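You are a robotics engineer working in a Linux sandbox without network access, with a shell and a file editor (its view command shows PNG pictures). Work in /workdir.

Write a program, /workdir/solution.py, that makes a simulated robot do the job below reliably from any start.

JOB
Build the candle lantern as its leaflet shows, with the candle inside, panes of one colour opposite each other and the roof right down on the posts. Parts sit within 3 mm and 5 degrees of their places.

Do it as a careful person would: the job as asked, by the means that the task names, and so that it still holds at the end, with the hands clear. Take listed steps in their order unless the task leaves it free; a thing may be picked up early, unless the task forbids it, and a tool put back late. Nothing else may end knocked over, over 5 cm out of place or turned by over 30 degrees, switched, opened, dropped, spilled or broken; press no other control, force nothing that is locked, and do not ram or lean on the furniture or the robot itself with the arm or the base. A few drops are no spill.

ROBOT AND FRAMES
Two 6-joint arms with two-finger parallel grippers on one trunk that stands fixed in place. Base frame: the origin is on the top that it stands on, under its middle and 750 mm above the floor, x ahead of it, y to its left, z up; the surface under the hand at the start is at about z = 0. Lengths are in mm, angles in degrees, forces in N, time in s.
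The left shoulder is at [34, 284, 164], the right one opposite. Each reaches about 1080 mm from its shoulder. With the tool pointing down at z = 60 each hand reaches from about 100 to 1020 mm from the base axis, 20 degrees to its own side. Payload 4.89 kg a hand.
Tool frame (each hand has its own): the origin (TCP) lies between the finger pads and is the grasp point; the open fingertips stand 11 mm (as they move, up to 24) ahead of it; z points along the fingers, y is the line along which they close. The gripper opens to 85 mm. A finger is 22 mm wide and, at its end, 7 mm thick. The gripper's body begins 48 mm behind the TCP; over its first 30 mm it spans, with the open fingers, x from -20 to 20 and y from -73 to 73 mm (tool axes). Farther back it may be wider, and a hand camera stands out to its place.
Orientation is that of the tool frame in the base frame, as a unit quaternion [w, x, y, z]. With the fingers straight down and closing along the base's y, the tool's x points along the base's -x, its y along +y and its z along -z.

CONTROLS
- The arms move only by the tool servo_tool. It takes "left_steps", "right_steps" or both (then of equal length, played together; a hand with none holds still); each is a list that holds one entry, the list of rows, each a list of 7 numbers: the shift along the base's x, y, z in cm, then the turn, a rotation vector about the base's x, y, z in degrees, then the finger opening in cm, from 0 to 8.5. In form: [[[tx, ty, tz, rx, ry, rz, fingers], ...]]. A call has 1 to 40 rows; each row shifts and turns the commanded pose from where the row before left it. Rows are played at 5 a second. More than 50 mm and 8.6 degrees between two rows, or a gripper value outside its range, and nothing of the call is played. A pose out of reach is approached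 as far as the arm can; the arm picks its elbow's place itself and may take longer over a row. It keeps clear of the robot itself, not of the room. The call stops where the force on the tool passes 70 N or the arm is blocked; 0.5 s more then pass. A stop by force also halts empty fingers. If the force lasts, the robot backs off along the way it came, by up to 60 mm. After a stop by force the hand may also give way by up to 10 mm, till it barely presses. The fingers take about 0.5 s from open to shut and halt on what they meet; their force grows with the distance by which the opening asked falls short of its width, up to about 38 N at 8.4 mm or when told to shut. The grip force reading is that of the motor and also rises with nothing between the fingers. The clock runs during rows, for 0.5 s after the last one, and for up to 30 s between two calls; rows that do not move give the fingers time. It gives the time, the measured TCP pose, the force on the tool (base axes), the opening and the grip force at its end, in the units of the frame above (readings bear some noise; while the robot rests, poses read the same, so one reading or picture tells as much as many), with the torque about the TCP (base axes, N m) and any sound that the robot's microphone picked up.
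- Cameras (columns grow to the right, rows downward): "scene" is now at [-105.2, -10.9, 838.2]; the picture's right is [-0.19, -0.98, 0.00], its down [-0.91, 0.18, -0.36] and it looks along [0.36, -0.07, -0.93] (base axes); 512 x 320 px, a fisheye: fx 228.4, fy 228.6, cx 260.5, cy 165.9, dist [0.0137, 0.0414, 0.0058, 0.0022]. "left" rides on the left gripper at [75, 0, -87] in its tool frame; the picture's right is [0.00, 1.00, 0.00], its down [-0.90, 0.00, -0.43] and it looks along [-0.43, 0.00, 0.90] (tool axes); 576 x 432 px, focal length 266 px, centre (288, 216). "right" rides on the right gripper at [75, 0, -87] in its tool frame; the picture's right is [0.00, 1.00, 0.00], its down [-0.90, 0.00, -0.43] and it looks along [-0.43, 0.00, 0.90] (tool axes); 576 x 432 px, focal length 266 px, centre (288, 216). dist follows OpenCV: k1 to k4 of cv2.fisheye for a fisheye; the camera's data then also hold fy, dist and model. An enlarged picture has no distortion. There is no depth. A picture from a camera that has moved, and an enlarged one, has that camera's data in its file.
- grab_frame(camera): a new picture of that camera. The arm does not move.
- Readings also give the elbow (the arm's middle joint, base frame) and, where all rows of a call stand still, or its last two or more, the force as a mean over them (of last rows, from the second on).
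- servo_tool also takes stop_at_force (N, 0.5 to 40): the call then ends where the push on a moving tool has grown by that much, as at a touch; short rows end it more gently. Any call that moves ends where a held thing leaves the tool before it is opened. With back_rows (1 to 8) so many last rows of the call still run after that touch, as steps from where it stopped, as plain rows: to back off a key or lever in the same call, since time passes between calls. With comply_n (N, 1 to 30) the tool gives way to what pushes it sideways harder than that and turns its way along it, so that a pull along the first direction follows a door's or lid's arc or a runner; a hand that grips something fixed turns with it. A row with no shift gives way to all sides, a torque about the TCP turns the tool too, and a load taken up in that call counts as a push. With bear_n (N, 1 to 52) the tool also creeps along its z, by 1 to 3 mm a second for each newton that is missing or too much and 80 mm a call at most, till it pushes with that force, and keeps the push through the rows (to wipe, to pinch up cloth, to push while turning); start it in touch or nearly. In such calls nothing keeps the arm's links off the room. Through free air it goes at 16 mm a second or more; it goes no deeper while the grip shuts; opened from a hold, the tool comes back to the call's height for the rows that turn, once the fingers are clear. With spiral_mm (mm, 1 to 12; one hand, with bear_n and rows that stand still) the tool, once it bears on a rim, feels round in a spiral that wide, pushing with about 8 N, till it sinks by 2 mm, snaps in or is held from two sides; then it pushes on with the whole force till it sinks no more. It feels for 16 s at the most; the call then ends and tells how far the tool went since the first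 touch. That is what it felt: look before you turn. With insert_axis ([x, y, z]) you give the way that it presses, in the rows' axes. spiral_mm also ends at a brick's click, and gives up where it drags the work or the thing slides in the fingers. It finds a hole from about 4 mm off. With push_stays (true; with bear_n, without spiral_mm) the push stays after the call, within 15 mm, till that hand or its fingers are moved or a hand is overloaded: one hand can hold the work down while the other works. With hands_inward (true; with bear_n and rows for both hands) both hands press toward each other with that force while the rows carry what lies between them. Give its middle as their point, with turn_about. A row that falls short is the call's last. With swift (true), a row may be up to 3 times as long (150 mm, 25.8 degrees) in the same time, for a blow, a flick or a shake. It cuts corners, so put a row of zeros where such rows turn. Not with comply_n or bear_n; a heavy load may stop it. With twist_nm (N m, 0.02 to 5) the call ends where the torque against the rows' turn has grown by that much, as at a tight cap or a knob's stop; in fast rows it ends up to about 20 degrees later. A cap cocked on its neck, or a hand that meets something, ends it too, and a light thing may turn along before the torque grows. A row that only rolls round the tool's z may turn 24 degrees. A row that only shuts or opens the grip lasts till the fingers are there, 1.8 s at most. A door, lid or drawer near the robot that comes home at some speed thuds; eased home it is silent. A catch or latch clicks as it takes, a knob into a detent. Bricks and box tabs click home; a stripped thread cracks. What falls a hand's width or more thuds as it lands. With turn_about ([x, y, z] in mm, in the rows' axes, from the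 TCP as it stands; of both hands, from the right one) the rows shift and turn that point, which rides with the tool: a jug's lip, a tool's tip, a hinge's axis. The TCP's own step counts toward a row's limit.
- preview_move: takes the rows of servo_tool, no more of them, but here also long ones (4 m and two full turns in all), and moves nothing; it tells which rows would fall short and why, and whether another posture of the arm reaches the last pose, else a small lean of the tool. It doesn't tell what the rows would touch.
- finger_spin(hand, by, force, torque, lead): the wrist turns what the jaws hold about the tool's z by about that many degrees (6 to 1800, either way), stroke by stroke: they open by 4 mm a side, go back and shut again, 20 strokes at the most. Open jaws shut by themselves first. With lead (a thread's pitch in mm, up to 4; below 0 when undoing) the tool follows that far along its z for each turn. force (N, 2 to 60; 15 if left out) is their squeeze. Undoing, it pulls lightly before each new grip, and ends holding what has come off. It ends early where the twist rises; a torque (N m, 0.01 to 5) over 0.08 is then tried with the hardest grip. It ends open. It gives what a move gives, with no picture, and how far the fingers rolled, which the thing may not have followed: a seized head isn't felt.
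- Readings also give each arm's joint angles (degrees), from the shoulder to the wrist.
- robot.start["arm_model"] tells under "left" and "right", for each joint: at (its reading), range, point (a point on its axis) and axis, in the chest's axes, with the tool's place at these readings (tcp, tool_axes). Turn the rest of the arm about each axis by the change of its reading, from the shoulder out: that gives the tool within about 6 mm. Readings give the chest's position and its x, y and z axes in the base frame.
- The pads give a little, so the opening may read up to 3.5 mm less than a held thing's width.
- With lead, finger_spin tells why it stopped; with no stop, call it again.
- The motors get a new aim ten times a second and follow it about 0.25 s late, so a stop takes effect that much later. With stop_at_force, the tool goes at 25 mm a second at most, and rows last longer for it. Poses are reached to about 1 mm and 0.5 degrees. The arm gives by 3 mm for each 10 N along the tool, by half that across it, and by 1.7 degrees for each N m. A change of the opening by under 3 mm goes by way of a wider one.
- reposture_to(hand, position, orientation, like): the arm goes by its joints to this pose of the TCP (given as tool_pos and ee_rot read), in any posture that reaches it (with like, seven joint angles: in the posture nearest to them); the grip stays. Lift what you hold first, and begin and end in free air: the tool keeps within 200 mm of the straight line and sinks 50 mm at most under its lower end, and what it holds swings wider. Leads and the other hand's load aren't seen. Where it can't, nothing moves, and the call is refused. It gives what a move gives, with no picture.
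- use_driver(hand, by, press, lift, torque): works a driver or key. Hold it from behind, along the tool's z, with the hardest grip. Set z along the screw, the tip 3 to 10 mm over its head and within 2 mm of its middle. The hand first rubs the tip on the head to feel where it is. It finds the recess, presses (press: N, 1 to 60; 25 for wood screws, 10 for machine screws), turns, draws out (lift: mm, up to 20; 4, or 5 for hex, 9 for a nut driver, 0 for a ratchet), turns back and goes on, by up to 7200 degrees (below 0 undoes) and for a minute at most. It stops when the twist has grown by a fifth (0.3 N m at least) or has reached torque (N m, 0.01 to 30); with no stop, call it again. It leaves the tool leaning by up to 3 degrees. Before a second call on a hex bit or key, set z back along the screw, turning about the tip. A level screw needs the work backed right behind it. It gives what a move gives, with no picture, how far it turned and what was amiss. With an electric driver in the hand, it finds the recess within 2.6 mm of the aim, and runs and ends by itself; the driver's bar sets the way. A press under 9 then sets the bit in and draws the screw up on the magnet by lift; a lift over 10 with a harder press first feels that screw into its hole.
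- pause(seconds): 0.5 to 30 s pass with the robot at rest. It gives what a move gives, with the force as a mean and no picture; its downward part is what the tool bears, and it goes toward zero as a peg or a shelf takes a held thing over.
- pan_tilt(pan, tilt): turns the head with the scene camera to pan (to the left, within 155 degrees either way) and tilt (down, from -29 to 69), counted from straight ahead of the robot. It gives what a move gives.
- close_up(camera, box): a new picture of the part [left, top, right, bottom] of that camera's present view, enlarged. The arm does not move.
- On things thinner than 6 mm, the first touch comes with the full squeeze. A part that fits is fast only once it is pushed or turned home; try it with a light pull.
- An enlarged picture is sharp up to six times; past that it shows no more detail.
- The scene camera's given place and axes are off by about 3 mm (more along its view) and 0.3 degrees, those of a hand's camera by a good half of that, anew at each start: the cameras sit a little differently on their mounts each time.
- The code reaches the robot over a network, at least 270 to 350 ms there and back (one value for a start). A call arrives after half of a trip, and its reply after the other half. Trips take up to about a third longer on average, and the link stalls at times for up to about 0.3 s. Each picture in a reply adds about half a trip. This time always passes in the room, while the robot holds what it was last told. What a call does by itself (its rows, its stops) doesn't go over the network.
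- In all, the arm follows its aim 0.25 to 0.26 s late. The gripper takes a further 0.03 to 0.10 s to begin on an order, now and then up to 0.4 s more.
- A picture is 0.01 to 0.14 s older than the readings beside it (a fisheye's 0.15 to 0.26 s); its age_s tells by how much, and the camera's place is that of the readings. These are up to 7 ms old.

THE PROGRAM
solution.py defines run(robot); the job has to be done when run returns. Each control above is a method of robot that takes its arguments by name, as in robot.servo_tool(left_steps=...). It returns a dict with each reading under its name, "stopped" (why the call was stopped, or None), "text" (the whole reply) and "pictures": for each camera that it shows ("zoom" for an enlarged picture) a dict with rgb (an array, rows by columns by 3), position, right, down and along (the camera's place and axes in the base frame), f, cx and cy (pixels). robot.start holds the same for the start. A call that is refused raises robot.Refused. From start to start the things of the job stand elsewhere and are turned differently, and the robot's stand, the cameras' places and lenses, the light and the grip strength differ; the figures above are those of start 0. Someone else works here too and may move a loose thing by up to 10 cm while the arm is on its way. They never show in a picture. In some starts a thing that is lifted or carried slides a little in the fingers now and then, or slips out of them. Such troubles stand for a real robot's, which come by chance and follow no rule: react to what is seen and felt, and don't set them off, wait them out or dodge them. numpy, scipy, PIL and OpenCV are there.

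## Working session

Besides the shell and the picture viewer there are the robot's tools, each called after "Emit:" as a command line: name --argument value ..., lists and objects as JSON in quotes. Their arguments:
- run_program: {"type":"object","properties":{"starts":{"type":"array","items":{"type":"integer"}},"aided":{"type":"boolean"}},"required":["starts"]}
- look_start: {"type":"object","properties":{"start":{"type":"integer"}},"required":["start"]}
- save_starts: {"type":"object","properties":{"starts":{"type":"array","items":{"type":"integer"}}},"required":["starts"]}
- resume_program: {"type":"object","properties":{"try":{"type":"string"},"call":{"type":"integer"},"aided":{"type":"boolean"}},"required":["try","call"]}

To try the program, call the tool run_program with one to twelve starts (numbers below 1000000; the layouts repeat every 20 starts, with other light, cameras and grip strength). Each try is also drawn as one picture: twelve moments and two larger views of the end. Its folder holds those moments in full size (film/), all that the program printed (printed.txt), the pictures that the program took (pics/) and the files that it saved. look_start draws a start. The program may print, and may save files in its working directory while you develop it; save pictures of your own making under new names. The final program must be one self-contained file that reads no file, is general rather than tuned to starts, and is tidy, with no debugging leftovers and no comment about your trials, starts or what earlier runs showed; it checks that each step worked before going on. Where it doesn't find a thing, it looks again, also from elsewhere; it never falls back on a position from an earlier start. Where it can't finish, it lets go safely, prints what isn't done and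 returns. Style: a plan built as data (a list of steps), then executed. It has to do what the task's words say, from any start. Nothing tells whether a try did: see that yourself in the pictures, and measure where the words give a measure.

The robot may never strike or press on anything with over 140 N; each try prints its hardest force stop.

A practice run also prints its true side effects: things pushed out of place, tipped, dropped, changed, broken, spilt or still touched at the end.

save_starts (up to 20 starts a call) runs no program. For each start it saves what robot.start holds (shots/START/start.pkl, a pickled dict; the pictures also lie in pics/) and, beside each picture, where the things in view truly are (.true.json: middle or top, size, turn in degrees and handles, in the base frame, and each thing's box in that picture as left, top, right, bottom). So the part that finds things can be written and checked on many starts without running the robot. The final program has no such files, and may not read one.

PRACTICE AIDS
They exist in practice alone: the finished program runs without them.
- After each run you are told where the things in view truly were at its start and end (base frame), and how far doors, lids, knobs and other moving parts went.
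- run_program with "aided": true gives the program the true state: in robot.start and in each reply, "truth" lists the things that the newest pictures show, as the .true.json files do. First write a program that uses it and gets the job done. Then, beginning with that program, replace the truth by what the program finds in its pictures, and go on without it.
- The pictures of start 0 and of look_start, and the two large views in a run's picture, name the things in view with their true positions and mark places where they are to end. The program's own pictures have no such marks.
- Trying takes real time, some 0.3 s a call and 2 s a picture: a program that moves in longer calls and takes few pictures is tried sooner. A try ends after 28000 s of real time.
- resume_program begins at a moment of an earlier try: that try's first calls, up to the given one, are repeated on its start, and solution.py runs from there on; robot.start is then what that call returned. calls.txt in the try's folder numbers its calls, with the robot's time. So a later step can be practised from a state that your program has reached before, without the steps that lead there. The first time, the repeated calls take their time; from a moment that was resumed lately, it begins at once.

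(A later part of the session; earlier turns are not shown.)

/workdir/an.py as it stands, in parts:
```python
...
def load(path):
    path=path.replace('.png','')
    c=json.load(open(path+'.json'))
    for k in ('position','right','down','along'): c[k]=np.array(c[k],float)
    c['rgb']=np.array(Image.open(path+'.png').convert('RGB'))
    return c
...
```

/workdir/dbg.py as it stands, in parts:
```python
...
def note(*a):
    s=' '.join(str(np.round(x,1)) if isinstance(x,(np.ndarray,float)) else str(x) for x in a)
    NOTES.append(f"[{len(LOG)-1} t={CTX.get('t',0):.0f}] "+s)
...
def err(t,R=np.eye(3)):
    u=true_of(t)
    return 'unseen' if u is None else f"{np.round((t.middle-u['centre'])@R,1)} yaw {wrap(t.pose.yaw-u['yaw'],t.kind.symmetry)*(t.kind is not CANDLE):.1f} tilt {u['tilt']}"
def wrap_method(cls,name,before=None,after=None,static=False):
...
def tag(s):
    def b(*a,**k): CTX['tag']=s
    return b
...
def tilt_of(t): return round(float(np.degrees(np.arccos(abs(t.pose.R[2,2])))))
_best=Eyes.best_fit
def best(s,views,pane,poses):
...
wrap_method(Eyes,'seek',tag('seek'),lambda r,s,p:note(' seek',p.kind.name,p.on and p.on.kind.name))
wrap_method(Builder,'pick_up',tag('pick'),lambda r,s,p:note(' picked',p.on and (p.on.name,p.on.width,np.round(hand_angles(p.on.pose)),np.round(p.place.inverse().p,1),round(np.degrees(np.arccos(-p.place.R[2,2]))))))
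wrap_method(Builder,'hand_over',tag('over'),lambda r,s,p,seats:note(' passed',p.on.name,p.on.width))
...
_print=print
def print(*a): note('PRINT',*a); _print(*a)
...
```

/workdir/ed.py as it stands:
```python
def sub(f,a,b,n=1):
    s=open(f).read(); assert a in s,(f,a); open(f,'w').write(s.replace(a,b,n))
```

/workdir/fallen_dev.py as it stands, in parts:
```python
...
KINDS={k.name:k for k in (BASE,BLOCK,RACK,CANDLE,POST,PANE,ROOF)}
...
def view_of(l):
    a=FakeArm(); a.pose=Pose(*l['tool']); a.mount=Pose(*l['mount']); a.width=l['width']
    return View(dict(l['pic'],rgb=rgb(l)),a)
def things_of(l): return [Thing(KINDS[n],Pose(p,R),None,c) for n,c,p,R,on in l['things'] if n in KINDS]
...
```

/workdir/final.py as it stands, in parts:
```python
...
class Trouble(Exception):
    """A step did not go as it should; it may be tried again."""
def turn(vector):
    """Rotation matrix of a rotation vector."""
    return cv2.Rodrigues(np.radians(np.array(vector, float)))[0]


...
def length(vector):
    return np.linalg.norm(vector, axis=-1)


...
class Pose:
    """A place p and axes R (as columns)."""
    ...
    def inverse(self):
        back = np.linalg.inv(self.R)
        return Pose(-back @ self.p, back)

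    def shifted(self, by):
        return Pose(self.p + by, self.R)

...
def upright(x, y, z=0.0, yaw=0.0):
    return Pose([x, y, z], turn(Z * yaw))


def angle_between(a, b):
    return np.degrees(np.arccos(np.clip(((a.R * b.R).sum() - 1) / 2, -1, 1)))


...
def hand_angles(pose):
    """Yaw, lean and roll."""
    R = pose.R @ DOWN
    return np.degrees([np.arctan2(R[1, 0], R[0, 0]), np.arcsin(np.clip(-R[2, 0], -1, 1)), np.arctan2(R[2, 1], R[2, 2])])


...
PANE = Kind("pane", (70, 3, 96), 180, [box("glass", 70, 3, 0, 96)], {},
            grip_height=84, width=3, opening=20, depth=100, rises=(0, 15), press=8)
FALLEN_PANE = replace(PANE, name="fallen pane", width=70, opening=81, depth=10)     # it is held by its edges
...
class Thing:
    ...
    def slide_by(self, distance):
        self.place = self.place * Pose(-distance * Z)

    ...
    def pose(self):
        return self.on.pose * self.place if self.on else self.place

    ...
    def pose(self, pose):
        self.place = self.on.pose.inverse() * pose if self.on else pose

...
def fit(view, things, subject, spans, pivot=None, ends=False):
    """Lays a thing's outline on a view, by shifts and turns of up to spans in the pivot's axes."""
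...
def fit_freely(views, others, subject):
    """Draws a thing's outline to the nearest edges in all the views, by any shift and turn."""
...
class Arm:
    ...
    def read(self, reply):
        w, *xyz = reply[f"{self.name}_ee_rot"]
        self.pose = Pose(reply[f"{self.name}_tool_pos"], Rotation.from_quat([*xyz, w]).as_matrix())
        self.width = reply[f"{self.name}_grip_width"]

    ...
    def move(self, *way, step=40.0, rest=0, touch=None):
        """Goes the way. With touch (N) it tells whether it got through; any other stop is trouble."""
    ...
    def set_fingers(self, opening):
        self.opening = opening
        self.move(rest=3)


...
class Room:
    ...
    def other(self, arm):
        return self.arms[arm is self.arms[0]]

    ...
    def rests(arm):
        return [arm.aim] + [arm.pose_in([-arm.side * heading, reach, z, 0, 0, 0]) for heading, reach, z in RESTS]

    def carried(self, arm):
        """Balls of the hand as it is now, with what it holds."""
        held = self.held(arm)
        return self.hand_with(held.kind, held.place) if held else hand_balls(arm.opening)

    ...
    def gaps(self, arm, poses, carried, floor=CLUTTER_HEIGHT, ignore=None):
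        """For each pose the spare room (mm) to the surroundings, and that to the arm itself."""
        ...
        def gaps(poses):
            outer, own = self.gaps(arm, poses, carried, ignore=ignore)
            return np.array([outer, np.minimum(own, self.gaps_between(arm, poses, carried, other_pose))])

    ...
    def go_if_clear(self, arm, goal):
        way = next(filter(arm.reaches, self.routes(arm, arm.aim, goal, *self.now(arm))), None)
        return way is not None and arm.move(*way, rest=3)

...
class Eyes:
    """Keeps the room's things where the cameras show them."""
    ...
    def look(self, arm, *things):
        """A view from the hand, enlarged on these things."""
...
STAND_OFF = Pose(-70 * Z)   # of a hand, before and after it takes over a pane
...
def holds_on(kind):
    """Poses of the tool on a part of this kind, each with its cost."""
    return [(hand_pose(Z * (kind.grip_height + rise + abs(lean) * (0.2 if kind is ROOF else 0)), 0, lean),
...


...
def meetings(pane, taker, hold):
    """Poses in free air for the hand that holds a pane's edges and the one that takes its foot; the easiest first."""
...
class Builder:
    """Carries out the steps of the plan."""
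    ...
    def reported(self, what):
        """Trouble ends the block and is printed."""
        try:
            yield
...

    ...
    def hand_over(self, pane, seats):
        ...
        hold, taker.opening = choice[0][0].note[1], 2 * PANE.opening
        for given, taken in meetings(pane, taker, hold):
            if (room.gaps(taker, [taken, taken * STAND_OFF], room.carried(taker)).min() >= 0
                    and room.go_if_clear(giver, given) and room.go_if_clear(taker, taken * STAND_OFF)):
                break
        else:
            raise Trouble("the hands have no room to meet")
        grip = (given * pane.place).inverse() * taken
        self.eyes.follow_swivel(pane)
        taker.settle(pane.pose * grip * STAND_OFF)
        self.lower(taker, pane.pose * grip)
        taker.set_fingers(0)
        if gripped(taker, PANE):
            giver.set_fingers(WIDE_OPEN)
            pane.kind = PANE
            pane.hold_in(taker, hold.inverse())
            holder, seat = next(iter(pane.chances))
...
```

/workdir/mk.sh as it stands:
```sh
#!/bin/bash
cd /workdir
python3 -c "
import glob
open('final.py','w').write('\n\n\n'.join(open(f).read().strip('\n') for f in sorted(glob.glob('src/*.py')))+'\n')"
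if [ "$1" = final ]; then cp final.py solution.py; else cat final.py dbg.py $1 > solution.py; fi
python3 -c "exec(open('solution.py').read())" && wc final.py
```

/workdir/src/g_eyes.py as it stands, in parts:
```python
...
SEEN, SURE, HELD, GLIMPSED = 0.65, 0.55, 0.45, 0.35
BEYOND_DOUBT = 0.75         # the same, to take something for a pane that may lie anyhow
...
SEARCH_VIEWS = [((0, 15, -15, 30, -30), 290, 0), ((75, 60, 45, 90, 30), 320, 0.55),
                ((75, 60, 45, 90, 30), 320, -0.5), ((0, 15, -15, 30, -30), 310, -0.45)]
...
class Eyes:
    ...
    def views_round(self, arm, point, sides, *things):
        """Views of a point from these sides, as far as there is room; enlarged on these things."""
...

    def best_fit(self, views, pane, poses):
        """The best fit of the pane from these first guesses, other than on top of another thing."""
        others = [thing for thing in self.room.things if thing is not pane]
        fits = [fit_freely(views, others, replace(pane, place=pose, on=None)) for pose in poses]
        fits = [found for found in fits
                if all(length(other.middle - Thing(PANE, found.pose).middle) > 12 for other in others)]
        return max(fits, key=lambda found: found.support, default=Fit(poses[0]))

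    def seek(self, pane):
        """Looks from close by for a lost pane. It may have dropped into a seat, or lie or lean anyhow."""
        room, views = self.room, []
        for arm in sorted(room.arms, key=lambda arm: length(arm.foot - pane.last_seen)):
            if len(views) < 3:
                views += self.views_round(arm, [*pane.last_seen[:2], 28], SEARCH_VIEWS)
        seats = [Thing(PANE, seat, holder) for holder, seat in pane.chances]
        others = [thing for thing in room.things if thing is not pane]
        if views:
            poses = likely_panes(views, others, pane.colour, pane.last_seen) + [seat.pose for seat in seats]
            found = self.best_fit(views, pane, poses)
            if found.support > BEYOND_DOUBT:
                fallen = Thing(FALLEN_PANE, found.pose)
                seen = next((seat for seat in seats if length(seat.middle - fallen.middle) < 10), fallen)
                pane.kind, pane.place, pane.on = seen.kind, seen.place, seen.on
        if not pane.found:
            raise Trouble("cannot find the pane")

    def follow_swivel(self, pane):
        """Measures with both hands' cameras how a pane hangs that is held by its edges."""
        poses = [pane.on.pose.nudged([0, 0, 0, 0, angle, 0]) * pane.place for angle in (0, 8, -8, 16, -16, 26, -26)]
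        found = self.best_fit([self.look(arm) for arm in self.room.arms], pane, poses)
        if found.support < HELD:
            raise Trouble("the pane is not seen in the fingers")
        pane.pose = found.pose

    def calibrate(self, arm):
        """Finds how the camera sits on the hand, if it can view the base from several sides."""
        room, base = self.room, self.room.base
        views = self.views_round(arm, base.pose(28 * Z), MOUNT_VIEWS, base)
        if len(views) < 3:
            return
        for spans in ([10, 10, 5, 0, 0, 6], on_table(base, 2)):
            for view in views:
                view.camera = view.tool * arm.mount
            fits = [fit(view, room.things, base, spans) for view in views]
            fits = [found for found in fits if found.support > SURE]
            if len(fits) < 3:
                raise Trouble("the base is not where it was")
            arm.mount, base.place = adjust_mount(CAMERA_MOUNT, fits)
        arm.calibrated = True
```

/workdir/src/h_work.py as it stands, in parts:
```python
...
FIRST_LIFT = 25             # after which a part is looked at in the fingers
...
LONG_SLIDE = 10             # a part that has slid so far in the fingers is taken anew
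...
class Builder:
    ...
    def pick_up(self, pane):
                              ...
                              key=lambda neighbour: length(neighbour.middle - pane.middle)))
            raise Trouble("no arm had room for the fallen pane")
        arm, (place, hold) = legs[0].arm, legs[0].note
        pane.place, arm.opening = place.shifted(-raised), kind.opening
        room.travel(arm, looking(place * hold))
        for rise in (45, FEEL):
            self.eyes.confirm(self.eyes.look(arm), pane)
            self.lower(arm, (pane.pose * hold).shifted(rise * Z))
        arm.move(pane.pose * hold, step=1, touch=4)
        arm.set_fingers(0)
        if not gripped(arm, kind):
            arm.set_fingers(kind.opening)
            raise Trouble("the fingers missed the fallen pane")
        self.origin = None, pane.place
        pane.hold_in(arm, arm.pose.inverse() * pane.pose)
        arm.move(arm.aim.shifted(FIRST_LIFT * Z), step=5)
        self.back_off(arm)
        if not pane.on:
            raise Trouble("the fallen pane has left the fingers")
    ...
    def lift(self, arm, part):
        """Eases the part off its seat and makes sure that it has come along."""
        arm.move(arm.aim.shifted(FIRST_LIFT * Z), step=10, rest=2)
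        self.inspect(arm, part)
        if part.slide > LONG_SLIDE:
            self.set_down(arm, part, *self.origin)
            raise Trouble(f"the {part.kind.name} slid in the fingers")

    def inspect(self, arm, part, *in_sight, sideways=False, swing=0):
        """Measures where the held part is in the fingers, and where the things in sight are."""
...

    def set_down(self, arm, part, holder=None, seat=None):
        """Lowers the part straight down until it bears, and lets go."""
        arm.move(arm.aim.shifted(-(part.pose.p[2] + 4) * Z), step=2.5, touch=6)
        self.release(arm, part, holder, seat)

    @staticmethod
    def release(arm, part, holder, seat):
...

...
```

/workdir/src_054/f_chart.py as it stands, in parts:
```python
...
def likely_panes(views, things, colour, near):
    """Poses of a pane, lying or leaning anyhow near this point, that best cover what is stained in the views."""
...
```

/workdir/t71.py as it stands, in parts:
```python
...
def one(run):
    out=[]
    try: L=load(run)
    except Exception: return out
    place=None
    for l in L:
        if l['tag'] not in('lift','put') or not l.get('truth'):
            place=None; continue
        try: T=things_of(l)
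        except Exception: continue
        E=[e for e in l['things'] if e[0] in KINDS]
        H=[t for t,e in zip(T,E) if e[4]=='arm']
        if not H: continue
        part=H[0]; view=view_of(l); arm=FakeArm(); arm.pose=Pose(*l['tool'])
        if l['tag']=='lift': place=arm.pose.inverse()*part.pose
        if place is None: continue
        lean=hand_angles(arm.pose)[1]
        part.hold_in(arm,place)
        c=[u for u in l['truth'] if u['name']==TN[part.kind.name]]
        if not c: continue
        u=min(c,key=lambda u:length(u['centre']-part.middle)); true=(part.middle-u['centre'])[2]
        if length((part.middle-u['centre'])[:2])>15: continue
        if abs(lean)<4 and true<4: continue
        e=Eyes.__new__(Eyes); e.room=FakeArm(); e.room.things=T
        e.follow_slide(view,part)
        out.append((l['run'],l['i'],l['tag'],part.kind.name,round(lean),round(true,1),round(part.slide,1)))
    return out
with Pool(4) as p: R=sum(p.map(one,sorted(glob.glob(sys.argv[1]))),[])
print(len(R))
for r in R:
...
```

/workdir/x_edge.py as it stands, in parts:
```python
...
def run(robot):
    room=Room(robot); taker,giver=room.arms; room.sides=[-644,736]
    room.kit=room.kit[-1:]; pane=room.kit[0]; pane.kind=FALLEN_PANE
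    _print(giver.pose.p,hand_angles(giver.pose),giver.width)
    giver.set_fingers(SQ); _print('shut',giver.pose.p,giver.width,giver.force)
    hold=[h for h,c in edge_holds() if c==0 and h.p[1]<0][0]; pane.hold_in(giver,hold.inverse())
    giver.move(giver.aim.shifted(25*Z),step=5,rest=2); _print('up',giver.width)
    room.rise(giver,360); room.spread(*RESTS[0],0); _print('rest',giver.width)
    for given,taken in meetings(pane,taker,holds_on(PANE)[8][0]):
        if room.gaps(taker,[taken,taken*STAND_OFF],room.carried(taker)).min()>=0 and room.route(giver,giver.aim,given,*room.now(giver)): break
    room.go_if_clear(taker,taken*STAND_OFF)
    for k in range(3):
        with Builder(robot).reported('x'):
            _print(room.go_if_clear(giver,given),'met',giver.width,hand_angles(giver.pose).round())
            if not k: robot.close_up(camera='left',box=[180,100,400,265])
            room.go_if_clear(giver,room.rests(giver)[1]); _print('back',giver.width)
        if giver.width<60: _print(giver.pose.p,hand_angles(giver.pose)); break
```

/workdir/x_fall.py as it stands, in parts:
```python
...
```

Emit:
resume_program --try "056_start326" --call 519

```text
start 326: the program ran to its end; ended at 787 s after 15 calls; force stops 0; side effects: la pane1 is still touched; picture: runs/057_start326/film.png
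truly, at the start (base frame, mm): lantern base middle [311.0, 25.0, 14.0], turned -13.0 degrees; lantern post middle [410.0, 225.0, 69.0], turned -59.0 degrees; lantern post middle [379.0, 277.0, 69.0], turned -59.0 degrees; lantern post middle [328.0, 245.0, 69.0], turned -59.0 degrees; lantern post middle [359.0, 194.0, 69.0], turned -59.0 degrees; lantern pane middle [334.0, -231.0, 56.0], turned -96.0 degrees; lantern pane middle [382.0, -236.0, 56.0], turned -96.0 degrees; lantern pane middle [477.0, -246.0, 56.0], turned -96.0 degrees; lantern pane middle [429.0, -241.0, 56.0], turned -96.0 degrees; lantern candle middle [251.0, -95.0, 28.0], turned 119.0 degrees; lantern roof middle [148.0, 70.0, 32.0], turned 106.0 degrees; lantern leaflet middle [625.0, -25.0, 133.0], turned -89.0 degrees; pane block middle [405.0, -238.0, 13.0], turned -96.0 degrees; rod block middle [390.0, 445.0, 20.0], turned -90.0 degrees; post block middle [369.0, 235.0, 14.0], turned -59.0 degrees; taper rack leaflet middle [639.0, 670.0, 133.0], turned -90.0 degrees
truly, at the end (base frame, mm): lantern base middle [311.0, 25.0, 14.0], turned -13.0 degrees; lantern post middle [342.0, -22.0, 69.0], turned -103.0 degrees; lantern post middle [280.0, 73.0, 69.0], turned -103.0 degrees; lantern post middle [359.0, 55.0, 69.0], turned -102.0 degrees; lantern post middle [263.0, -5.0, 69.0], turned -103.0 degrees; lantern pane middle [319.0, 64.0, 76.0], turned 167.0 degrees; lantern pane middle [448.0, -286.0, 385.0], turned -90.0 degrees; lantern pane middle [303.0, -14.0, 76.0], turned -13.0 degrees; lantern pane middle [429.0, -241.0, 56.0], turned -96.0 degrees; lantern candle middle [311.0, 26.0, 51.0], turned 106.0 degrees; lantern roof middle [148.0, 70.0, 32.0], turned 106.0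 degrees; wick rod middle [419.0, 416.0, 71.0], turned 90.0 degrees; pane block middle [405.0, -238.0, 13.0], turned -96.0 degrees; post block middle [369.0, 236.0, 14.0], turned -59.0 degrees; rod block middle [390.0, 445.0, 20.0], turned -90.0 degrees; lantern leaflet middle [625.0, -25.0, 133.0], turned -88.0 degrees
[ 347.  -232.    38.5] [-5.73014382 -0.13159857 -0.33753169] 81.2
shut [ 346.9 -231.7   42.4] 70.1 [-2.6  -1.59 11.58]
up 70.1
rest 70.1
False met 70.1 [ 0. -0. -0.]
back 70.1
False met 70.1 [ 0. -0. -0.]
back 70.1
False met 70.1 [ 0. -0. -0.]
back 70.1
```

```bash
cd /workdir; python3 - <<'E'
s=open('x_edge.py').read()
s=s[:s.index('    for given,taken')]+'''    robot.close_up(camera='right',box=[150,120,430,330])
    for k in range(3):
        with Builder(robot).reported('x'):
            for given,taken in meetings(pane,taker,holds_on(PANE)[8][0]):
                if room.gaps(taker,[taken,taken*STAND_OFF],room.carried(taker)).min()>=0 and room.go_if_clear(giver,given): break
            _print('met',giver.width,hand_angles(giver.pose).round())
            if not k: robot.close_up(camera='right',box=[150,120,430,330])
            room.go_if_clear(giver,room.rests(giver)[1]); _print('back',giver.width)
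        if giver.width<60: _print(giver.pose.p,hand_angles(giver.pose),hand_angles(given)); break
'''
open('x_edge.py','w').write(s)
E
./mk.sh x_edge.py
```

```text
 1631 10228 83456 final.py
```

Emit:
resume_program --try "056_start326" --call 519

```text
start 326: the program crashed; ended at 772 s after 2 calls; force stops 0; side effects: none; picture: runs/058_start326/film.png
truly, at the start (base frame, mm): lantern base middle [311.0, 25.0, 14.0], turned -13.0 degrees; lantern post middle [410.0, 225.0, 69.0], turned -59.0 degrees; lantern post middle [379.0, 277.0, 69.0], turned -59.0 degrees; lantern post middle [328.0, 245.0, 69.0], turned -59.0 degrees; lantern post middle [359.0, 194.0, 69.0], turned -59.0 degrees; lantern pane middle [334.0, -231.0, 56.0], turned -96.0 degrees; lantern pane middle [382.0, -236.0, 56.0], turned -96.0 degrees; lantern pane middle [477.0, -246.0, 56.0], turned -96.0 degrees; lantern pane middle [429.0, -241.0, 56.0], turned -96.0 degrees; lantern candle middle [251.0, -95.0, 28.0], turned 119.0 degrees; lantern roof middle [148.0, 70.0, 32.0], turned 106.0 degrees; lantern leaflet middle [625.0, -25.0, 133.0], turned -89.0 degrees; pane block middle [405.0, -238.0, 13.0], turned -96.0 degrees; rod block middle [390.0, 445.0, 20.0], turned -90.0 degrees; post block middle [369.0, 235.0, 14.0], turned -59.0 degrees; taper rack leaflet middle [639.0, 670.0, 133.0], turned -90.0 degrees
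truly, at the end (base frame, mm): lantern base middle [311.0, 25.0, 14.0], turned -13.0 degrees; lantern post middle [342.0, -22.0, 69.0], turned -103.0 degrees; lantern post middle [280.0, 73.0, 69.0], turned -103.0 degrees; lantern post middle [359.0, 55.0, 69.0], turned -102.0 degrees; lantern post middle [263.0, -5.0, 69.0], turned -103.0 degrees; lantern pane middle [319.0, 64.0, 76.0], turned 167.0 degrees; lantern pane middle [336.0, -232.0, 28.0], turned -95.0 degrees; lantern pane middle [303.0, -14.0, 76.0], turned -13.0 degrees; lantern pane middle [429.0, -241.0, 56.0], turned -96.0 degrees; lantern candle middle [311.0, 26.0, 51.0], turned 106.0 degrees; lantern roof middle [148.0, 70.0, 32.0], turned 106.0 degrees; pane block middle [405.0, -238.0, 13.0], turned -96.0 degrees; lantern leaflet middle [625.0, -25.0, 133.0], turned -88.0 degrees; wick rod middle [363.0, 418.0, 71.0], turned 90.0 degrees; wick rod middle [419.0, 416.0, 71.0], turned 90.0 degrees; wick rod middle [361.0, 472.0, 71.0], turned 90.0 degrees
[ 347.  -232.    38.5] [-5.73014382 -0.13159857 -0.33753169] 81.2
shut [ 346.9 -231.7   42.4] 70.1 [-2.58 -1.58 11.49]
Traceback (most recent call last):
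  File "solution.py", line 1742, in run
    giver.move(giver.aim.shifted(25*Z),step=5,rest=2); _print('up',giver.width)
    ~~~~~~~~~~^^^^^^^^^^^^^^^^^^^^^^^^^^^^^^^^^^^^^^^
  File "solution.py", line 585, in move
    raise Trouble(f"the {self.name} arm stopped short: {reply['stopped'] or 'out of reach'}")
<run_path>.Trouble: the right arm stopped short: stopped in row 8 (right hand): the held thing left the tool; the commanded pose is now the measured one
```

```bash
cd /workdir; sed -i 's/^SQ=0/SQ=67/' x_edge.py; ./mk.sh x_edge.py
```

```text
 1631 10228 83456 final.py
```

Emit:
resume_program --try "056_start326" --call 519

```text
start 326: the program ran to its end; ended at 787 s after 16 calls; force stops 0; side effects: la pane1 is still touched; picture: runs/059_start326/film.png
truly, at the start (base frame, mm): lantern base middle [311.0, 25.0, 14.0], turned -13.0 degrees; lantern post middle [410.0, 225.0, 69.0], turned -59.0 degrees; lantern post middle [379.0, 277.0, 69.0], turned -59.0 degrees; lantern post middle [328.0, 245.0, 69.0], turned -59.0 degrees; lantern post middle [359.0, 194.0, 69.0], turned -59.0 degrees; lantern pane middle [334.0, -231.0, 56.0], turned -96.0 degrees; lantern pane middle [382.0, -236.0, 56.0], turned -96.0 degrees; lantern pane middle [477.0, -246.0, 56.0], turned -96.0 degrees; lantern pane middle [429.0, -241.0, 56.0], turned -96.0 degrees; lantern candle middle [251.0, -95.0, 28.0], turned 119.0 degrees; lantern roof middle [148.0, 70.0, 32.0], turned 106.0 degrees; lantern leaflet middle [625.0, -25.0, 133.0], turned -89.0 degrees; pane block middle [405.0, -238.0, 13.0], turned -96.0 degrees; rod block middle [390.0, 445.0, 20.0], turned -90.0 degrees; post block middle [369.0, 235.0, 14.0], turned -59.0 degrees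; taper rack leaflet middle [639.0, 670.0, 133.0], turned -90.0 degrees
truly, at the end (base frame, mm): lantern base middle [311.0, 25.0, 14.0], turned -13.0 degrees; lantern post middle [342.0, -22.0, 69.0], turned -103.0 degrees; lantern post middle [280.0, 73.0, 69.0], turned -103.0 degrees; lantern post middle [359.0, 55.0, 69.0], turned -102.0 degrees; lantern post middle [263.0, -5.0, 69.0], turned -103.0 degrees; lantern pane middle [319.0, 64.0, 76.0], turned 167.0 degrees; lantern pane middle [448.0, -286.0, 385.0], turned -90.0 degrees; lantern pane middle [303.0, -14.0, 76.0], turned -13.0 degrees; lantern pane middle [429.0, -241.0, 56.0], turned -96.0 degrees; lantern candle middle [311.0, 26.0, 51.0], turned 106.0 degrees; lantern roof middle [148.0, 70.0, 32.0], turned 106.0 degrees; wick rod middle [419.0, 416.0, 71.0], turned 90.0 degrees; wick rod middle [363.0, 418.0, 71.0], turned 90.0 degrees; wick rod middle [361.0, 472.0, 71.0], turned 90.0 degrees; pane block middle [405.0, -238.0, 13.0], turned -96.0 degrees; post block middle [369.0, 236.0, 14.0], turned -59.0 degrees
[ 347.  -232.    38.5] [-5.73014382 -0.13159857 -0.33753169] 81.2
shut [ 347.3 -231.6   42.2] 70.1 [-0.94 -1.21 10.16]
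up 70.1
rest 70.1
met 70.1 [-0. -0. -0.]
back 70.1
met 70.1 [-0. -0. -0.]
back 70.1
met 70.1 [-0. -0. -0.]
back 70.1
```

```bash
cd /workdir; sed -i 's/room.kit=room.kit\[-1:\]; pane=room.kit\[0\]/room.base.place=upright(405,25); room.kit=room.kit[-1:]+[room.base]; pane=room.kit[0]/' x_edge.py; ./mk.sh x_edge.py; ls runs/059_start326/pics
```

```text
 1631 10228 83456 final.py
582_zoom.json
582_zoom.png
583_zoom.json
583_zoom.png
```

Emit:
resume_program --try "056_start326" --call 519

```text
start 326: the program ran to its end; ended at 806 s after 22 calls; force stops 0; side effects: none; picture: runs/060_start326/film.png
truly, at the start (base frame, mm): lantern base middle [311.0, 25.0, 14.0], turned -13.0 degrees; lantern post middle [410.0, 225.0, 69.0], turned -59.0 degrees; lantern post middle [379.0, 277.0, 69.0], turned -59.0 degrees; lantern post middle [328.0, 245.0, 69.0], turned -59.0 degrees; lantern post middle [359.0, 194.0, 69.0], turned -59.0 degrees; lantern pane middle [334.0, -231.0, 56.0], turned -96.0 degrees; lantern pane middle [382.0, -236.0, 56.0], turned -96.0 degrees; lantern pane middle [477.0, -246.0, 56.0], turned -96.0 degrees; lantern pane middle [429.0, -241.0, 56.0], turned -96.0 degrees; lantern candle middle [251.0, -95.0, 28.0], turned 119.0 degrees; lantern roof middle [148.0, 70.0, 32.0], turned 106.0 degrees; lantern leaflet middle [625.0, -25.0, 133.0], turned -89.0 degrees; pane block middle [405.0, -238.0, 13.0], turned -96.0 degrees; rod block middle [390.0, 445.0, 20.0], turned -90.0 degrees; post block middle [369.0, 235.0, 14.0], turned -59.0 degrees; taper rack leaflet middle [639.0, 670.0, 133.0], turned -90.0 degrees
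truly, at the end (base frame, mm): lantern base middle [311.0, 25.0, 14.0], turned -13.0 degrees; lantern post middle [342.0, -22.0, 69.0], turned -103.0 degrees; lantern post middle [280.0, 73.0, 69.0], turned -103.0 degrees; lantern post middle [359.0, 55.0, 69.0], turned -102.0 degrees; lantern post middle [263.0, -5.0, 69.0], turned -103.0 degrees; lantern pane middle [319.0, 64.0, 76.0], turned 167.0 degrees; lantern pane middle [328.0, -153.0, 15.0], turned -97.0 degrees; lantern pane middle [303.0, -14.0, 76.0], turned -13.0 degrees; lantern pane middle [429.0, -241.0, 56.0], turned -96.0 degrees; lantern candle middle [311.0, 26.0, 51.0], turned 106.0 degrees; lantern roof middle [148.0, 70.0, 32.0], turned 106.0 degrees; wick rod middle [419.0, 416.0, 71.0], turned 90.0 degrees; wick rod middle [363.0, 418.0, 71.0], turned 90.0 degrees; wick rod middle [361.0, 472.0, 71.0], turned 90.0 degrees; pane block middle [405.0, -238.0, 13.0], turned -96.0 degrees; post block middle [369.0, 236.0, 14.0], turned -59.0 degrees
[ 347.  -232.    38.5] [-5.73014382 -0.13159857 -0.33753169] 81.2
shut [ 347.3 -231.6   42.2] 70.1 [-0.94 -1.21 10.16]
up 70.1
rest 70.1
met 70.1 [-90.  45.  -0.]
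x: the right arm stopped short: stopped in row 9 (right hand): the held thing left the tool; the commanded pose is now the measured one
met 67.4 [-90.  45.   0.]
back 67.4
met 67.4 [-90.  45.  -0.]
back 67.4
```

```bash
cd /workdir; python3 - <<'E'
from ed import sub
sub('src/h_work.py','''        """Eases the part off its seat and makes sure that it has come along."""
        arm.move(arm.aim.shifted(FIRST_LIFT * Z), step=10, rest=2)
        self.inspect(arm, part)
        if part.slide > LONG_SLIDE:
            self.set_down(arm, part, *self.origin)
            raise Trouble(f"the {part.kind.name} slid in the fingers")
''','''        """Eases the part off its seat and looks whether it has come along; if it seems not, it feels for the seat."""
        start = arm.aim
        arm.move(start.shifted(FIRST_LIFT * Z), step=10, rest=2)
        self.inspect(arm, part)
        if part.slide > LONG_SLIDE:
            if not arm.move(start.shifted(LONG_SLIDE / 2 * Z), step=2.5, touch=6):
                self.release(arm, part, *self.origin)
                raise Trouble(f"the {part.kind.name} slid in the fingers")
            part.slide_by(-part.slide)
            arm.move(start.shifted(FIRST_LIFT * Z), step=10)
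''')
sub('src/h_work.py','''    def set_down(self, arm, part, holder=None, seat=None):
        """Lowers the part straight down until it bears, and lets go."""
        arm.move(arm.aim.shifted(-(part.pose.p[2] + 4) * Z), step=2.5, touch=6)
        self.release(arm, part, holder, seat)
''','''    def set_down(self, arm, part):
        """Lowers the part straight down until it bears, and lets go."""
        arm.move(arm.aim.shifted(-(part.pose.p[2] + 4) * Z), step=2.5, touch=6)
        self.release(arm, part, None, None)
''')
sub('src/h_work.py','''        arm.move(pane.pose * hold, step=1, touch=4)
        arm.set_fingers(0)
''','''        arm.move(pane.pose * hold, step=1, touch=4)
        arm.set_fingers(kind.width - 5)     # a harder squeeze could shoot it out of the fingertips
''')
E
cat > t78.py <<'E'
exec(open('fallen_dev.py').read())
KINDS['fallen pane']=FALLEN_PANE
for run in sorted(glob.glob('runs/05[1-6]*')):
    try: L=load(run)
    except Exception: continue
    O=[l for l in L if l['tag']=='over']
    for a,b in zip(O[::2],O[1::2]):
        T=things_of(a); pane=[t for t,e in zip(T,a['things']) if e[4]=='arm'][0]
        g,t=sorted((a,b),key=lambda l:length(l['tool'][0]-pane.middle))
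        u=min((u for l in (a,b) for u in l['truth'] if u['name']=='lantern pane'),key=lambda u:length(u['centre']-pane.middle))
        tool=Pose(*g['tool']); contact=pane.pose(pane.pose.inverse()(tool.p)*Z)
        f=fit(view_of(t),T,pane,[2,0,0,0,10,0],Pose(contact,pane.pose.R@turn(90*Z)))
        e0=(pane.middle-u['centre'])@pane.pose.R; e=(Thing(PANE,f.pose).middle-u['centre'])@pane.pose.R
        print(run[5:],a['i'],round(f.support,2),e0.round(1),e.round(1),round(angle_between(f.pose,pane.pose)),round(np.degrees(np.arccos(abs(f.pose.R[2,2])))-min(u['tilt'],180-u['tilt'])))
E
./mk.sh; python3 t78.py
```

```text
 1635 10264 83753 final.py
053_start307 57 0.83 [-0.3 -1.5  0.1] [-0.3 -0.2  0.1] 0 0
053_start312 57 0.83 [-0.6 -0.3  1.2] [-0.6 -0.1  1.2] 0 -1
053_start312 75 0.85 [-0.7  0.8  0.8] [-0.7 -0.4  0.8] 1 0
053_start312 93 0.91 [-0.2 -1.   0.4] [-0.2  0.4  0.4] 0 0
053_start312 111 0.95 [ 0.4 -1.4  0.2] [0.4 0.1 0.2] 0 1
054_start304 57 0.86 [-0.3 -1.7  0.8] [-0.3  0.1  0.8] 1 0
054_start307 57 0.88 [ 0.1 -1.4  0.7] [0.1 0.2 0.7] 1 0
054_start308 63 0.86 [ 0.4 -0.2  1.6] [ 0.4 -0.5  1.6] 1 0
054_start308 99 0.83 [ 0.8 -0.1  3.2] [ 0.8 -0.3  3.2] 1 0
054_start310 59 0.77 [-1.2 -2.4  0.8] [-1.2 -0.4  0.8] 1 0
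054_start310 78 0.79 [-0.7 -0.1  0.2] [-0.7  0.8  0.2] 0 2
054_start315 57 0.83 [ 0.  -1.1  1.6] [0.  1.2 1.6] 1 -1
054_start315 75 0.83 [-0.7 -2.   0.4] [-0.7 -0.   0.4] 0 0
054_start315 93 0.88 [0.1 0.1 1.6] [ 0.1 -0.3  1.6] 0 0
054_start315 111 0.84 [ 1.2 -1.6 -1. ] [ 1.2  0.9 -1. ] 0 0
054_start317 66 0.79 [-0.6 -2.3  2.8] [-0.6 -0.8  2.8] 2 0
054_start317 102 0.28 [ 0.  -7.1  0.5] [ 0.  -6.3  0.5] 1 -10
054_start317 120 0.81 [0.3 1.1 1.1] [0.3 0.2 1.1] 0 0
054_start323 69 0.87 [1.  0.2 1.6] [ 1.  -0.7  1.6] 1 1
054_start323 87 0.83 [ 1.7 -1.2  0.1] [ 1.7 -0.2  0.1] 0 0
054_start323 105 0.85 [-1.   1.4 -0.7] [-1.   0.5 -0.7] 0 0
054_start323 123 0.88 [ 0.8 -1.4  1.4] [ 0.8 -0.8  1.4] 0 0
056_start325 66 0.96 [ 0.6 -1.   0.6] [ 0.6 -0.9  0.6] 0 0
056_start325 94 0.96 [ 0.5 -1.4  0.2] [0.5 0.2 0.2] 1 1
056_start325 112 0.88 [0.2 0.5 3. ] [0.2 0.4 3. ] 2 1
056_start325 130 0.96 [ 0.2 -1.6  0.7] [0.2 0.1 0.7] 0 1
056_start326 57 0.89 [ 0.1 -1.8  1.6] [ 0.1 -0.4  1.6] 0 1
056_start326 74 0.51 [-0.2  2.9 -0.9] [-0.2  1.2 -0.8] 1 2
056_start329 62 0.89 [-0.9 -1.4  1.2] [-0.9 -0.8  1.2] 0 1
056_start329 80 0.89 [-0.7  2.4 -1.4] [-0.7  0.  -1.3] 6 0
056_start329 117 0.88 [-1.1  0.9  0.7] [-1.1  0.1  0.7] 0 0
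056_start333 57 0.82 [-1.2 -4.1  1.2] [-1.2 -0.6  1.3] 5 0
056_start338 57 0.89 [-0.3 -0.2  1.3] [-0.3 -0.1  1.3] 2 0
056_start338 75 0.85 [0.2 1.1 0.6] [ 0.2 -0.4  0.6] 1 0
056_start338 111 0.91 [ 1.2 -1.7  0.5] [ 1.2 -0.   0.5] 0 0
```

```bash
cd /workdir; sed -i 's/\[2,0,0,0,10,0\]/[3,0,0,0,18,0]/' t78.py; python3 t78.py | awk '$3<0.78'; python3 - <<'E'
from ed import sub
s=open('src/g_eyes.py').read()
a=s.index('    def best_fit'); b=s.index('    def calibrate')
s=s[:a]+'''    def seek(self, pane):
        """Looks from close by for a lost pane. It may have dropped into a seat, or lie or lean anyhow."""
        room, views = self.room, []
        for arm in sorted(room.arms, key=lambda arm: length(arm.foot - pane.last_seen)):
            if len(views) < 3:
                views += self.views_round(arm, [*pane.last_seen[:2], 28], SEARCH_VIEWS)
        if not views:
            raise Trouble("no arm has room to look for the pane")
        seats, others = [Thing(PANE, seat, holder) for holder, seat in pane.chances], room.things
        poses = likely_panes(views, others, pane.colour, pane.last_seen) + [seat.pose for seat in seats]
        fits = [fit_freely(views, others, replace(pane, place=pose)) for pose in poses]
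        fits = [found for found in fits if found.support > BEYOND_DOUBT
                and all(length(other.middle - Thing(PANE, found.pose).middle) > 12 for other in others)]
        if not fits:
            raise Trouble("cannot find the pane")
        fallen = Thing(FALLEN_PANE, max(fits, key=lambda found: found.support).pose)
        seen = next((seat for seat in seats if length(seat.middle - fallen.middle) < 10), fallen)
        pane.kind, pane.place, pane.on = seen.kind, seen.place, seen.on

    def follow_swivel(self, view, pane):
        """Measures how far a pane that is held by its edges has swivelled between the fingertips."""
        pivot = pane.pose * upright(0, 0, pane.taken, 90)
        found = fit(view, self.room.things, pane, [3, 0, 0, 0, 18, 0], pivot)
        if found.support > HELD:
            pane.pose = found.pose

'''+s[b:]
open('/tmp/g_new.py','w').write(s)
E
cat src/f_chart.py
```

```text
054_start310 59 0.77 [-1.2 -2.4  0.8] [-1.2 -0.4  0.8] 1 0
054_start317 102 0.28 [ 0.  -7.1  0.5] [ 0.  -6.2  0.5] 1 -10
056_start326 74 0.51 [-0.2  2.9 -0.9] [-0.2  1.2 -0.8] 1 2
056_start333 57 0.65 [-1.2 -4.1  1.2] [-1.2 -1.4  1.3] 6 1
# ---------------------------------------------------------------- searching the table

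CELL = 4.0
TABLE_X, TABLE_Y = np.arange(-160, 680, CELL), np.arange(-920, 760, CELL)


def ramp(values, none, full):
    return np.clip((values - none) / (full - none), 0, 1)


def tints(view):
    """For each tint, how well each pixel has it, against the picture's middling colour."""
    mixes = cv2.GaussianBlur(view.logs, (0, 0), 0.8) @ np.array([BRIGHT, WARM, RED], np.float32).T
    lit = mixes[::4, ::4][mixes[::4, ::4, 0] > np.log(60)]
    bright, warm, red = np.moveaxis(mixes - (np.median(lit, 0) if len(lit) else 0), -1, 0)
    patch = int(view.f * 45 / view.camera.p[2]) | 1
    around = cv2.blur(bright, (patch, patch))
    level = cv2.resize(cv2.medianBlur(bright[::patch // 2, ::patch // 2].copy(), 5), bright.shape[::-1])
    return {"slate": ramp(warm, -0.07, -0.14) * ramp(warm, -0.45, -0.3),
            "spot": ramp(around - bright, 0.05, 0.4) * ramp(warm, 0.3, 0.1),
            "wood": ramp(warm, 0.15, 0.3) * ramp(red, 0.65, 0.45) * ramp(bright, -1.1, -0.7),
            "wax": ramp(bright - level, 0.05, 0.3) * ramp(np.abs(warm - 0.08), 0.3, 0.15),
            "dark": ramp(bright, -0.4, -0.9) * ramp(warm, 0.1, 0.3) * ramp(warm, 1.1, 0.9),
            "copper": ramp(red, 0.3, 0.55) * ramp(warm, 0.7, 1.0),
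            "bright": bright, "warm": warm}


class Chart:
    """Views laid on level planes over the table, to find things roughly."""

    def __init__(self):
        self.views, self.layers = [], {}

    def add(self, view, arms, held=()):
        """Takes in the view, but for the parts of it that show the robot and what it holds."""
        clear = np.ones(view.size[::-1], np.float32)
        held = [thing for thing in held if view.camera.inverse()(thing.corners)[:, 2].min() > 5]
        for thing in TRUNK + view.hand + held:
            for solid in thing.kind.solids:
                pixels = np.clip(view.project(thing.pose(solid.corners)), -5000, 5000)
                cv2.fillConvexPoly(clear, cv2.convexHull(pixels.astype(np.int32)), 0)
        for arm in arms:
            centres, radii, link, _ = arm.balls([arm.pose], hand_balls(arm.width))
            depths = view.camera.inverse()(centres[0])[:, 2]
            for pixel, radius, depth in zip(view.project(centres[0]), radii, depths):
                if depth > 180:
                    cv2.circle(clear, tuple(pixel.astype(int)), int(view.f * (radius + 5) / depth), 0, -1)
        self.views.append((view, tints(view), clear))
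        self.layers = {}

    def layer(self, tint, z):
        """The mean of the tint on the plane at that height, and by how many views each cell is seen."""
        if (tint, z) not in self.layers:
            total, count = np.zeros((2, len(TABLE_X), len(TABLE_Y)), np.float32)
            for view, shades, clear in self.views:
                lens = np.array([[view.f, 0, view.centre[0]], [0, view.f, view.centre[1]], [0, 0, 1]])
                corner = np.array([TABLE_X[0], TABLE_Y[0], z]) - view.camera.p
                warp = lens @ view.camera.R.T @ np.column_stack([CELL * Y, CELL * X, corner])
                shade, seen = (cv2.warpPerspective(image, warp, total.shape[::-1], flags=cv2.INTER_LINEAR
                                                   | cv2.WARP_INVERSE_MAP) for image in (shades[tint] * clear, clear))
                total, count = total + shade, count + seen
            self.layers[tint, z] = (total + 0.03) / (count + 0.1), count
        return self.layers[tint, z]

    def places(self, signs, yaws, within=None, count=3):
        """The likeliest poses, with their scores, of something with these signs; within a range of a point."""
        logs = {}
        for name, points in signs.items():
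            for z in {round(point[2]) for point in points}:
                shown = self.layer(name.split()[-1], z)[0]
                logs[name, z] = np.log(0.1 + 0.9 * (1 - shown if name.startswith("no ") else shown))
        best, best_yaw = np.zeros((2, len(TABLE_X), len(TABLE_Y)), np.float32)
        for yaw in yaws:
            total = sum(np.roll(logs[name, round(z)], (-round(x / CELL), -round(y / CELL)), (0, 1)) / len(points)
                        for name, points in signs.items() for x, y, z in upright(0, 0, 0, yaw)(points))
            score = np.exp(total / len(signs))
            best_yaw[score > best], best = yaw, np.maximum(score, best)
        cells = np.dstack(np.meshgrid(TABLE_X, TABLE_Y, indexing="ij"))
        best[(cells[..., 0] < -30) | (cells[..., 0] > 600)] = 0
        if within:
            best[length(cells - within[0][:2]) > within[1]] = 0
        best, found = cv2.GaussianBlur(best, (0, 0), 0.6), []
        for _ in range(count):
            peak = np.unravel_index(best.argmax(), best.shape)
            found.append((upright(*cells[peak], 0, best_yaw[peak]), best[peak]))
            best[length(cells - cells[peak]) < 45] = 0
        return found

    def open_to(self, start, side):
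        """How far the table is seen to go on from y = start to that side, up to the crease at a wall."""
        bright, count = self.layer("bright", 0)
        band = (TABLE_X > 100) & (TABLE_X < 400)
        level = np.ma.median(np.ma.array(bright, mask=count < 0.5)[band], axis=0).filled(np.nan)
        crease = np.minimum(np.roll(level, 6), np.roll(level, -6)) - level
        ends = TABLE_Y[~(crease < 0.3) & ((TABLE_Y - start) * side > 0)]
        return min(ends, key=abs, default=start)

    def warmth(self, pane):
        """The middling warmth of a pane's colour, over all views of its face."""
        points = pane.pose([(x, 0, z) for x in (-24, -8, 8, 24) for z in (30, 45, 60, 75, 88)])
        values = []
        for view, shades, clear in self.views:
            pixels = view.project(points)
            u, v = pixels[view.shows(pixels)].round().astype(int).T
            face = abs(unit(pane.middle - view.camera.p) @ pane.pose.R[:, 1])
            values += list(shades["warm"][v, u][clear[v, u] > 0]) * int(face * 10)
        return np.median(values) if values else np.nan


def signs_of(subject, things):
    """The signs of a thing together with those of what stands on it."""
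    riders, signs = [thing for thing in things if thing.on is subject], {}
    for name, points in subject.kind.signs.items():
        for point in points:
            if all(length((rider.place.p - point)[:2]) > 8 for rider in riders):
                signs.setdefault(name, []).append(point)
    for rider in riders:
        for name, points in rider.kind.signs.items():
            signs.setdefault(name, []).extend(rider.place(points))
    return signs


def stains(view, things, colour):
    """For each pixel, from -1 to 1: whether it shows plain ground through a pane of this colour; 0 where unknown."""
    coarse = np.mgrid[:view.size[1]:3, :view.size[0]:3][::-1] + 1
    stuffs = view.cast(coarse.reshape(2, -1).T, things)[1].reshape(coarse.shape[1:])
    logs = cv2.resize(view.logs, stuffs.shape[::-1], interpolation=cv2.INTER_AREA)
    found = np.zeros(stuffs.shape, np.float32)
    for ground in (stuffs == "table", stuffs == "wood", stuffs == "slate"):
        if ground.any():
            change = logs[ground] - np.median(logs[ground], 0)
            not_copper = 2 * ramp(change @ RED, 0.65, 0.5) - 1
            found[ground] = np.clip(change @ CUES[colour][0] - 1.2, -1, not_copper)
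    return cv2.resize(cv2.GaussianBlur(found, (0, 0), 1), view.size)


def likely_panes(views, things, colour, near):
    """Poses of a pane, lying or leaning anyhow near this point, that best cover what is stained in the views."""
    maps, random = [stains(view, things, colour) for view in views], np.random.default_rng(0)
    wide, _, high = PANE.size
    face = np.array([(x, 0, z) for x in np.linspace(-0.43, 0.43, 7) * wide for z in np.linspace(-0.44, 0.44, 9) * high])

    def axes(trials):
        return Rotation.from_euler("ZXY", trials[:, 3:], degrees=True).as_matrix()

    def scores(trials, spread):
        """The rougher the trials, the less it counts against them that they cover unstained ground too."""
        R, total = axes(trials), 0
        points = trials[:, None, :3] + face @ R.transpose(0, 2, 1)
        for view, stained in zip(views, maps):
            sight = trials[:, :3] - view.camera.p
            area = np.abs((sight * R[:, :, 1]).sum(1)) / length(sight) ** 3
            covered = cv2.remap(stained, view.project(points).astype(np.float32), None, cv2.INTER_LINEAR)
            total += area * np.maximum(covered, -1 / spread).mean(1)
        possible = [points[..., 2].min(1) > -4] + [length(trials[:, :3] - thing.middle) > 12 for thing in things]
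        return np.where(np.all(possible, 0), total, -1)

    def leaders(trials, spread, count):
        """The best trials, but no more than a third of them at one place."""
        trials = trials[np.argsort(-scores(trials, spread))[:600]]
        better_nearby = np.tril(length(trials[:, None, :3] - trials[:, :3]) < 40, -1).sum(1)
        return trials[better_nearby < count / 3][:count]

    low, top = [*near[:2] - 160, 0, 0, -90, 0], [*near[:2] + 160, 80, 180, 90, 0]
    trials = leaders(random.uniform(low, top, (30000, 6)), 12, 90)
    for spread in np.geomspace(12, 1, 24):
        moved = trials[:, None] + random.normal(size=(len(trials), 30, 6)) * np.linspace(0, spread, 30)[:, None]
        best = scores(moved.reshape(-1, 6), spread).reshape(len(trials), -1).argmax(1)
        trials = moved[np.arange(len(trials)), best]
    trials = leaders(trials, 1, 15)
    return [Pose(trial[:3], R) * Pose(-high / 2 * Z) for trial, R in zip(trials, axes(trials))]
```

```bash
cd /workdir; cp /tmp/g_new.py src/g_eyes.py; python3 - <<'E'
from ed import sub
sub('src/h_work.py','self.eyes.follow_swivel(pane)','self.eyes.follow_swivel(self.eyes.look(taker), pane)')
s=open('dbg.py').read()
a=s.index('_best=Eyes.best_fit'); b=s.index("wrap_method(Builder,'pick_up'")
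s=s[:a]+'''wrap_method(Eyes,'seek',tag('seek'),lambda r,s,p:note(' seek',p.kind.name,p.on and p.on.kind.name,p.middle,tilt_of(p),'err',err(p)))
wrap_method(Eyes,'follow_swivel',None,lambda r,s,v,p:note(' BEST swivel',round(float(FITS[-1].support),2),'err',err(p)))
'''+s[b:]
open('dbg.py','w').write(s)
E
./mk.sh; awk 'length>120' final.py; python3 -m pyflakes final.py 2>&1 | head; cat > t79.py <<'E'
# how often would the look after the first lift see a slide that is not there, if the part sat up to 2 mm aside
exec(open('t71.py').read().replace("if abs(lean)<4 and true<4: continue","if part.kind is not PANE or true>4: continue").split('print(len(R))')[0])
import collections
print(collections.Counter((r[2],r[-1]>10) for r in R)); print([r for r in R if r[-1]>10][:20])
E
time python3 t79.py 'runs/05[2-6]*'
```

```text
 1627 10207 83308 final.py
python3.13: No module named pyflakes
Counter({('lift', np.False_): 93, ('put', np.False_): 41, ('lift', np.True_): 13})
[('056_start304', 65, 'lift', 'pane', 0, np.float64(0.2), np.float64(14.3)), ('056_start304', 72, 'lift', 'pane', 0, np.float64(0.0), np.float64(15.0)), ('056_start304', 79, 'lift', 'pane', 0, np.float64(-0.2), np.float64(15.2)), ('056_start304', 86, 'lift', 'pane', 0, np.float64(0.1), np.float64(16.0)), ('056_start304', 93, 'lift', 'pane', 0, np.float64(0.2), np.float64(15.4)), ('056_start304', 100, 'lift', 'pane', 0, np.float64(-0.3), np.float64(14.7)), ('056_start304', 107, 'lift', 'pane', 0, np.float64(0.0), np.float64(16.0)), ('056_start329', 138, 'lift', 'pane', 0, np.float64(2.6), np.float64(15.7)), ('056_start329', 145, 'lift', 'pane', 0, np.float64(1.5), np.float64(15.5)), ('056_start329', 152, 'lift', 'pane', 0, np.float64(1.9), np.float64(15.3)), ('056_start329', 159, 'lift', 'pane', 0, np.float64(2.2), np.float64(14.9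)), ('056_start329', 166, 'lift', 'pane', 0, np.float64(2.6), np.float64(15.2)), ('056_start329', 173, 'lift', 'pane', 0, np.float64(2.6), np.float64(15.9))]
real	0m6.685s
user	0m11.960s
sys	0m0.914s
```

```bash
cd /workdir; cat x_fall.py > x_fall2.py; cat >> x_fall2.py <<'E'
_insp=Builder.inspect
def insp(b,arm,part,*a,**k):
    _insp(b,arm,part,*a,**k)
    if CTX['tag']=='lift' and CTX['step'].startswith(('candle','post 2','post 3','blue pane 1','roof')): part.slide_by(15); note('FAKE')
Builder.inspect=insp
E
./mk.sh x_fall2.py
```

```text
 1627 10207 83308 final.py
```

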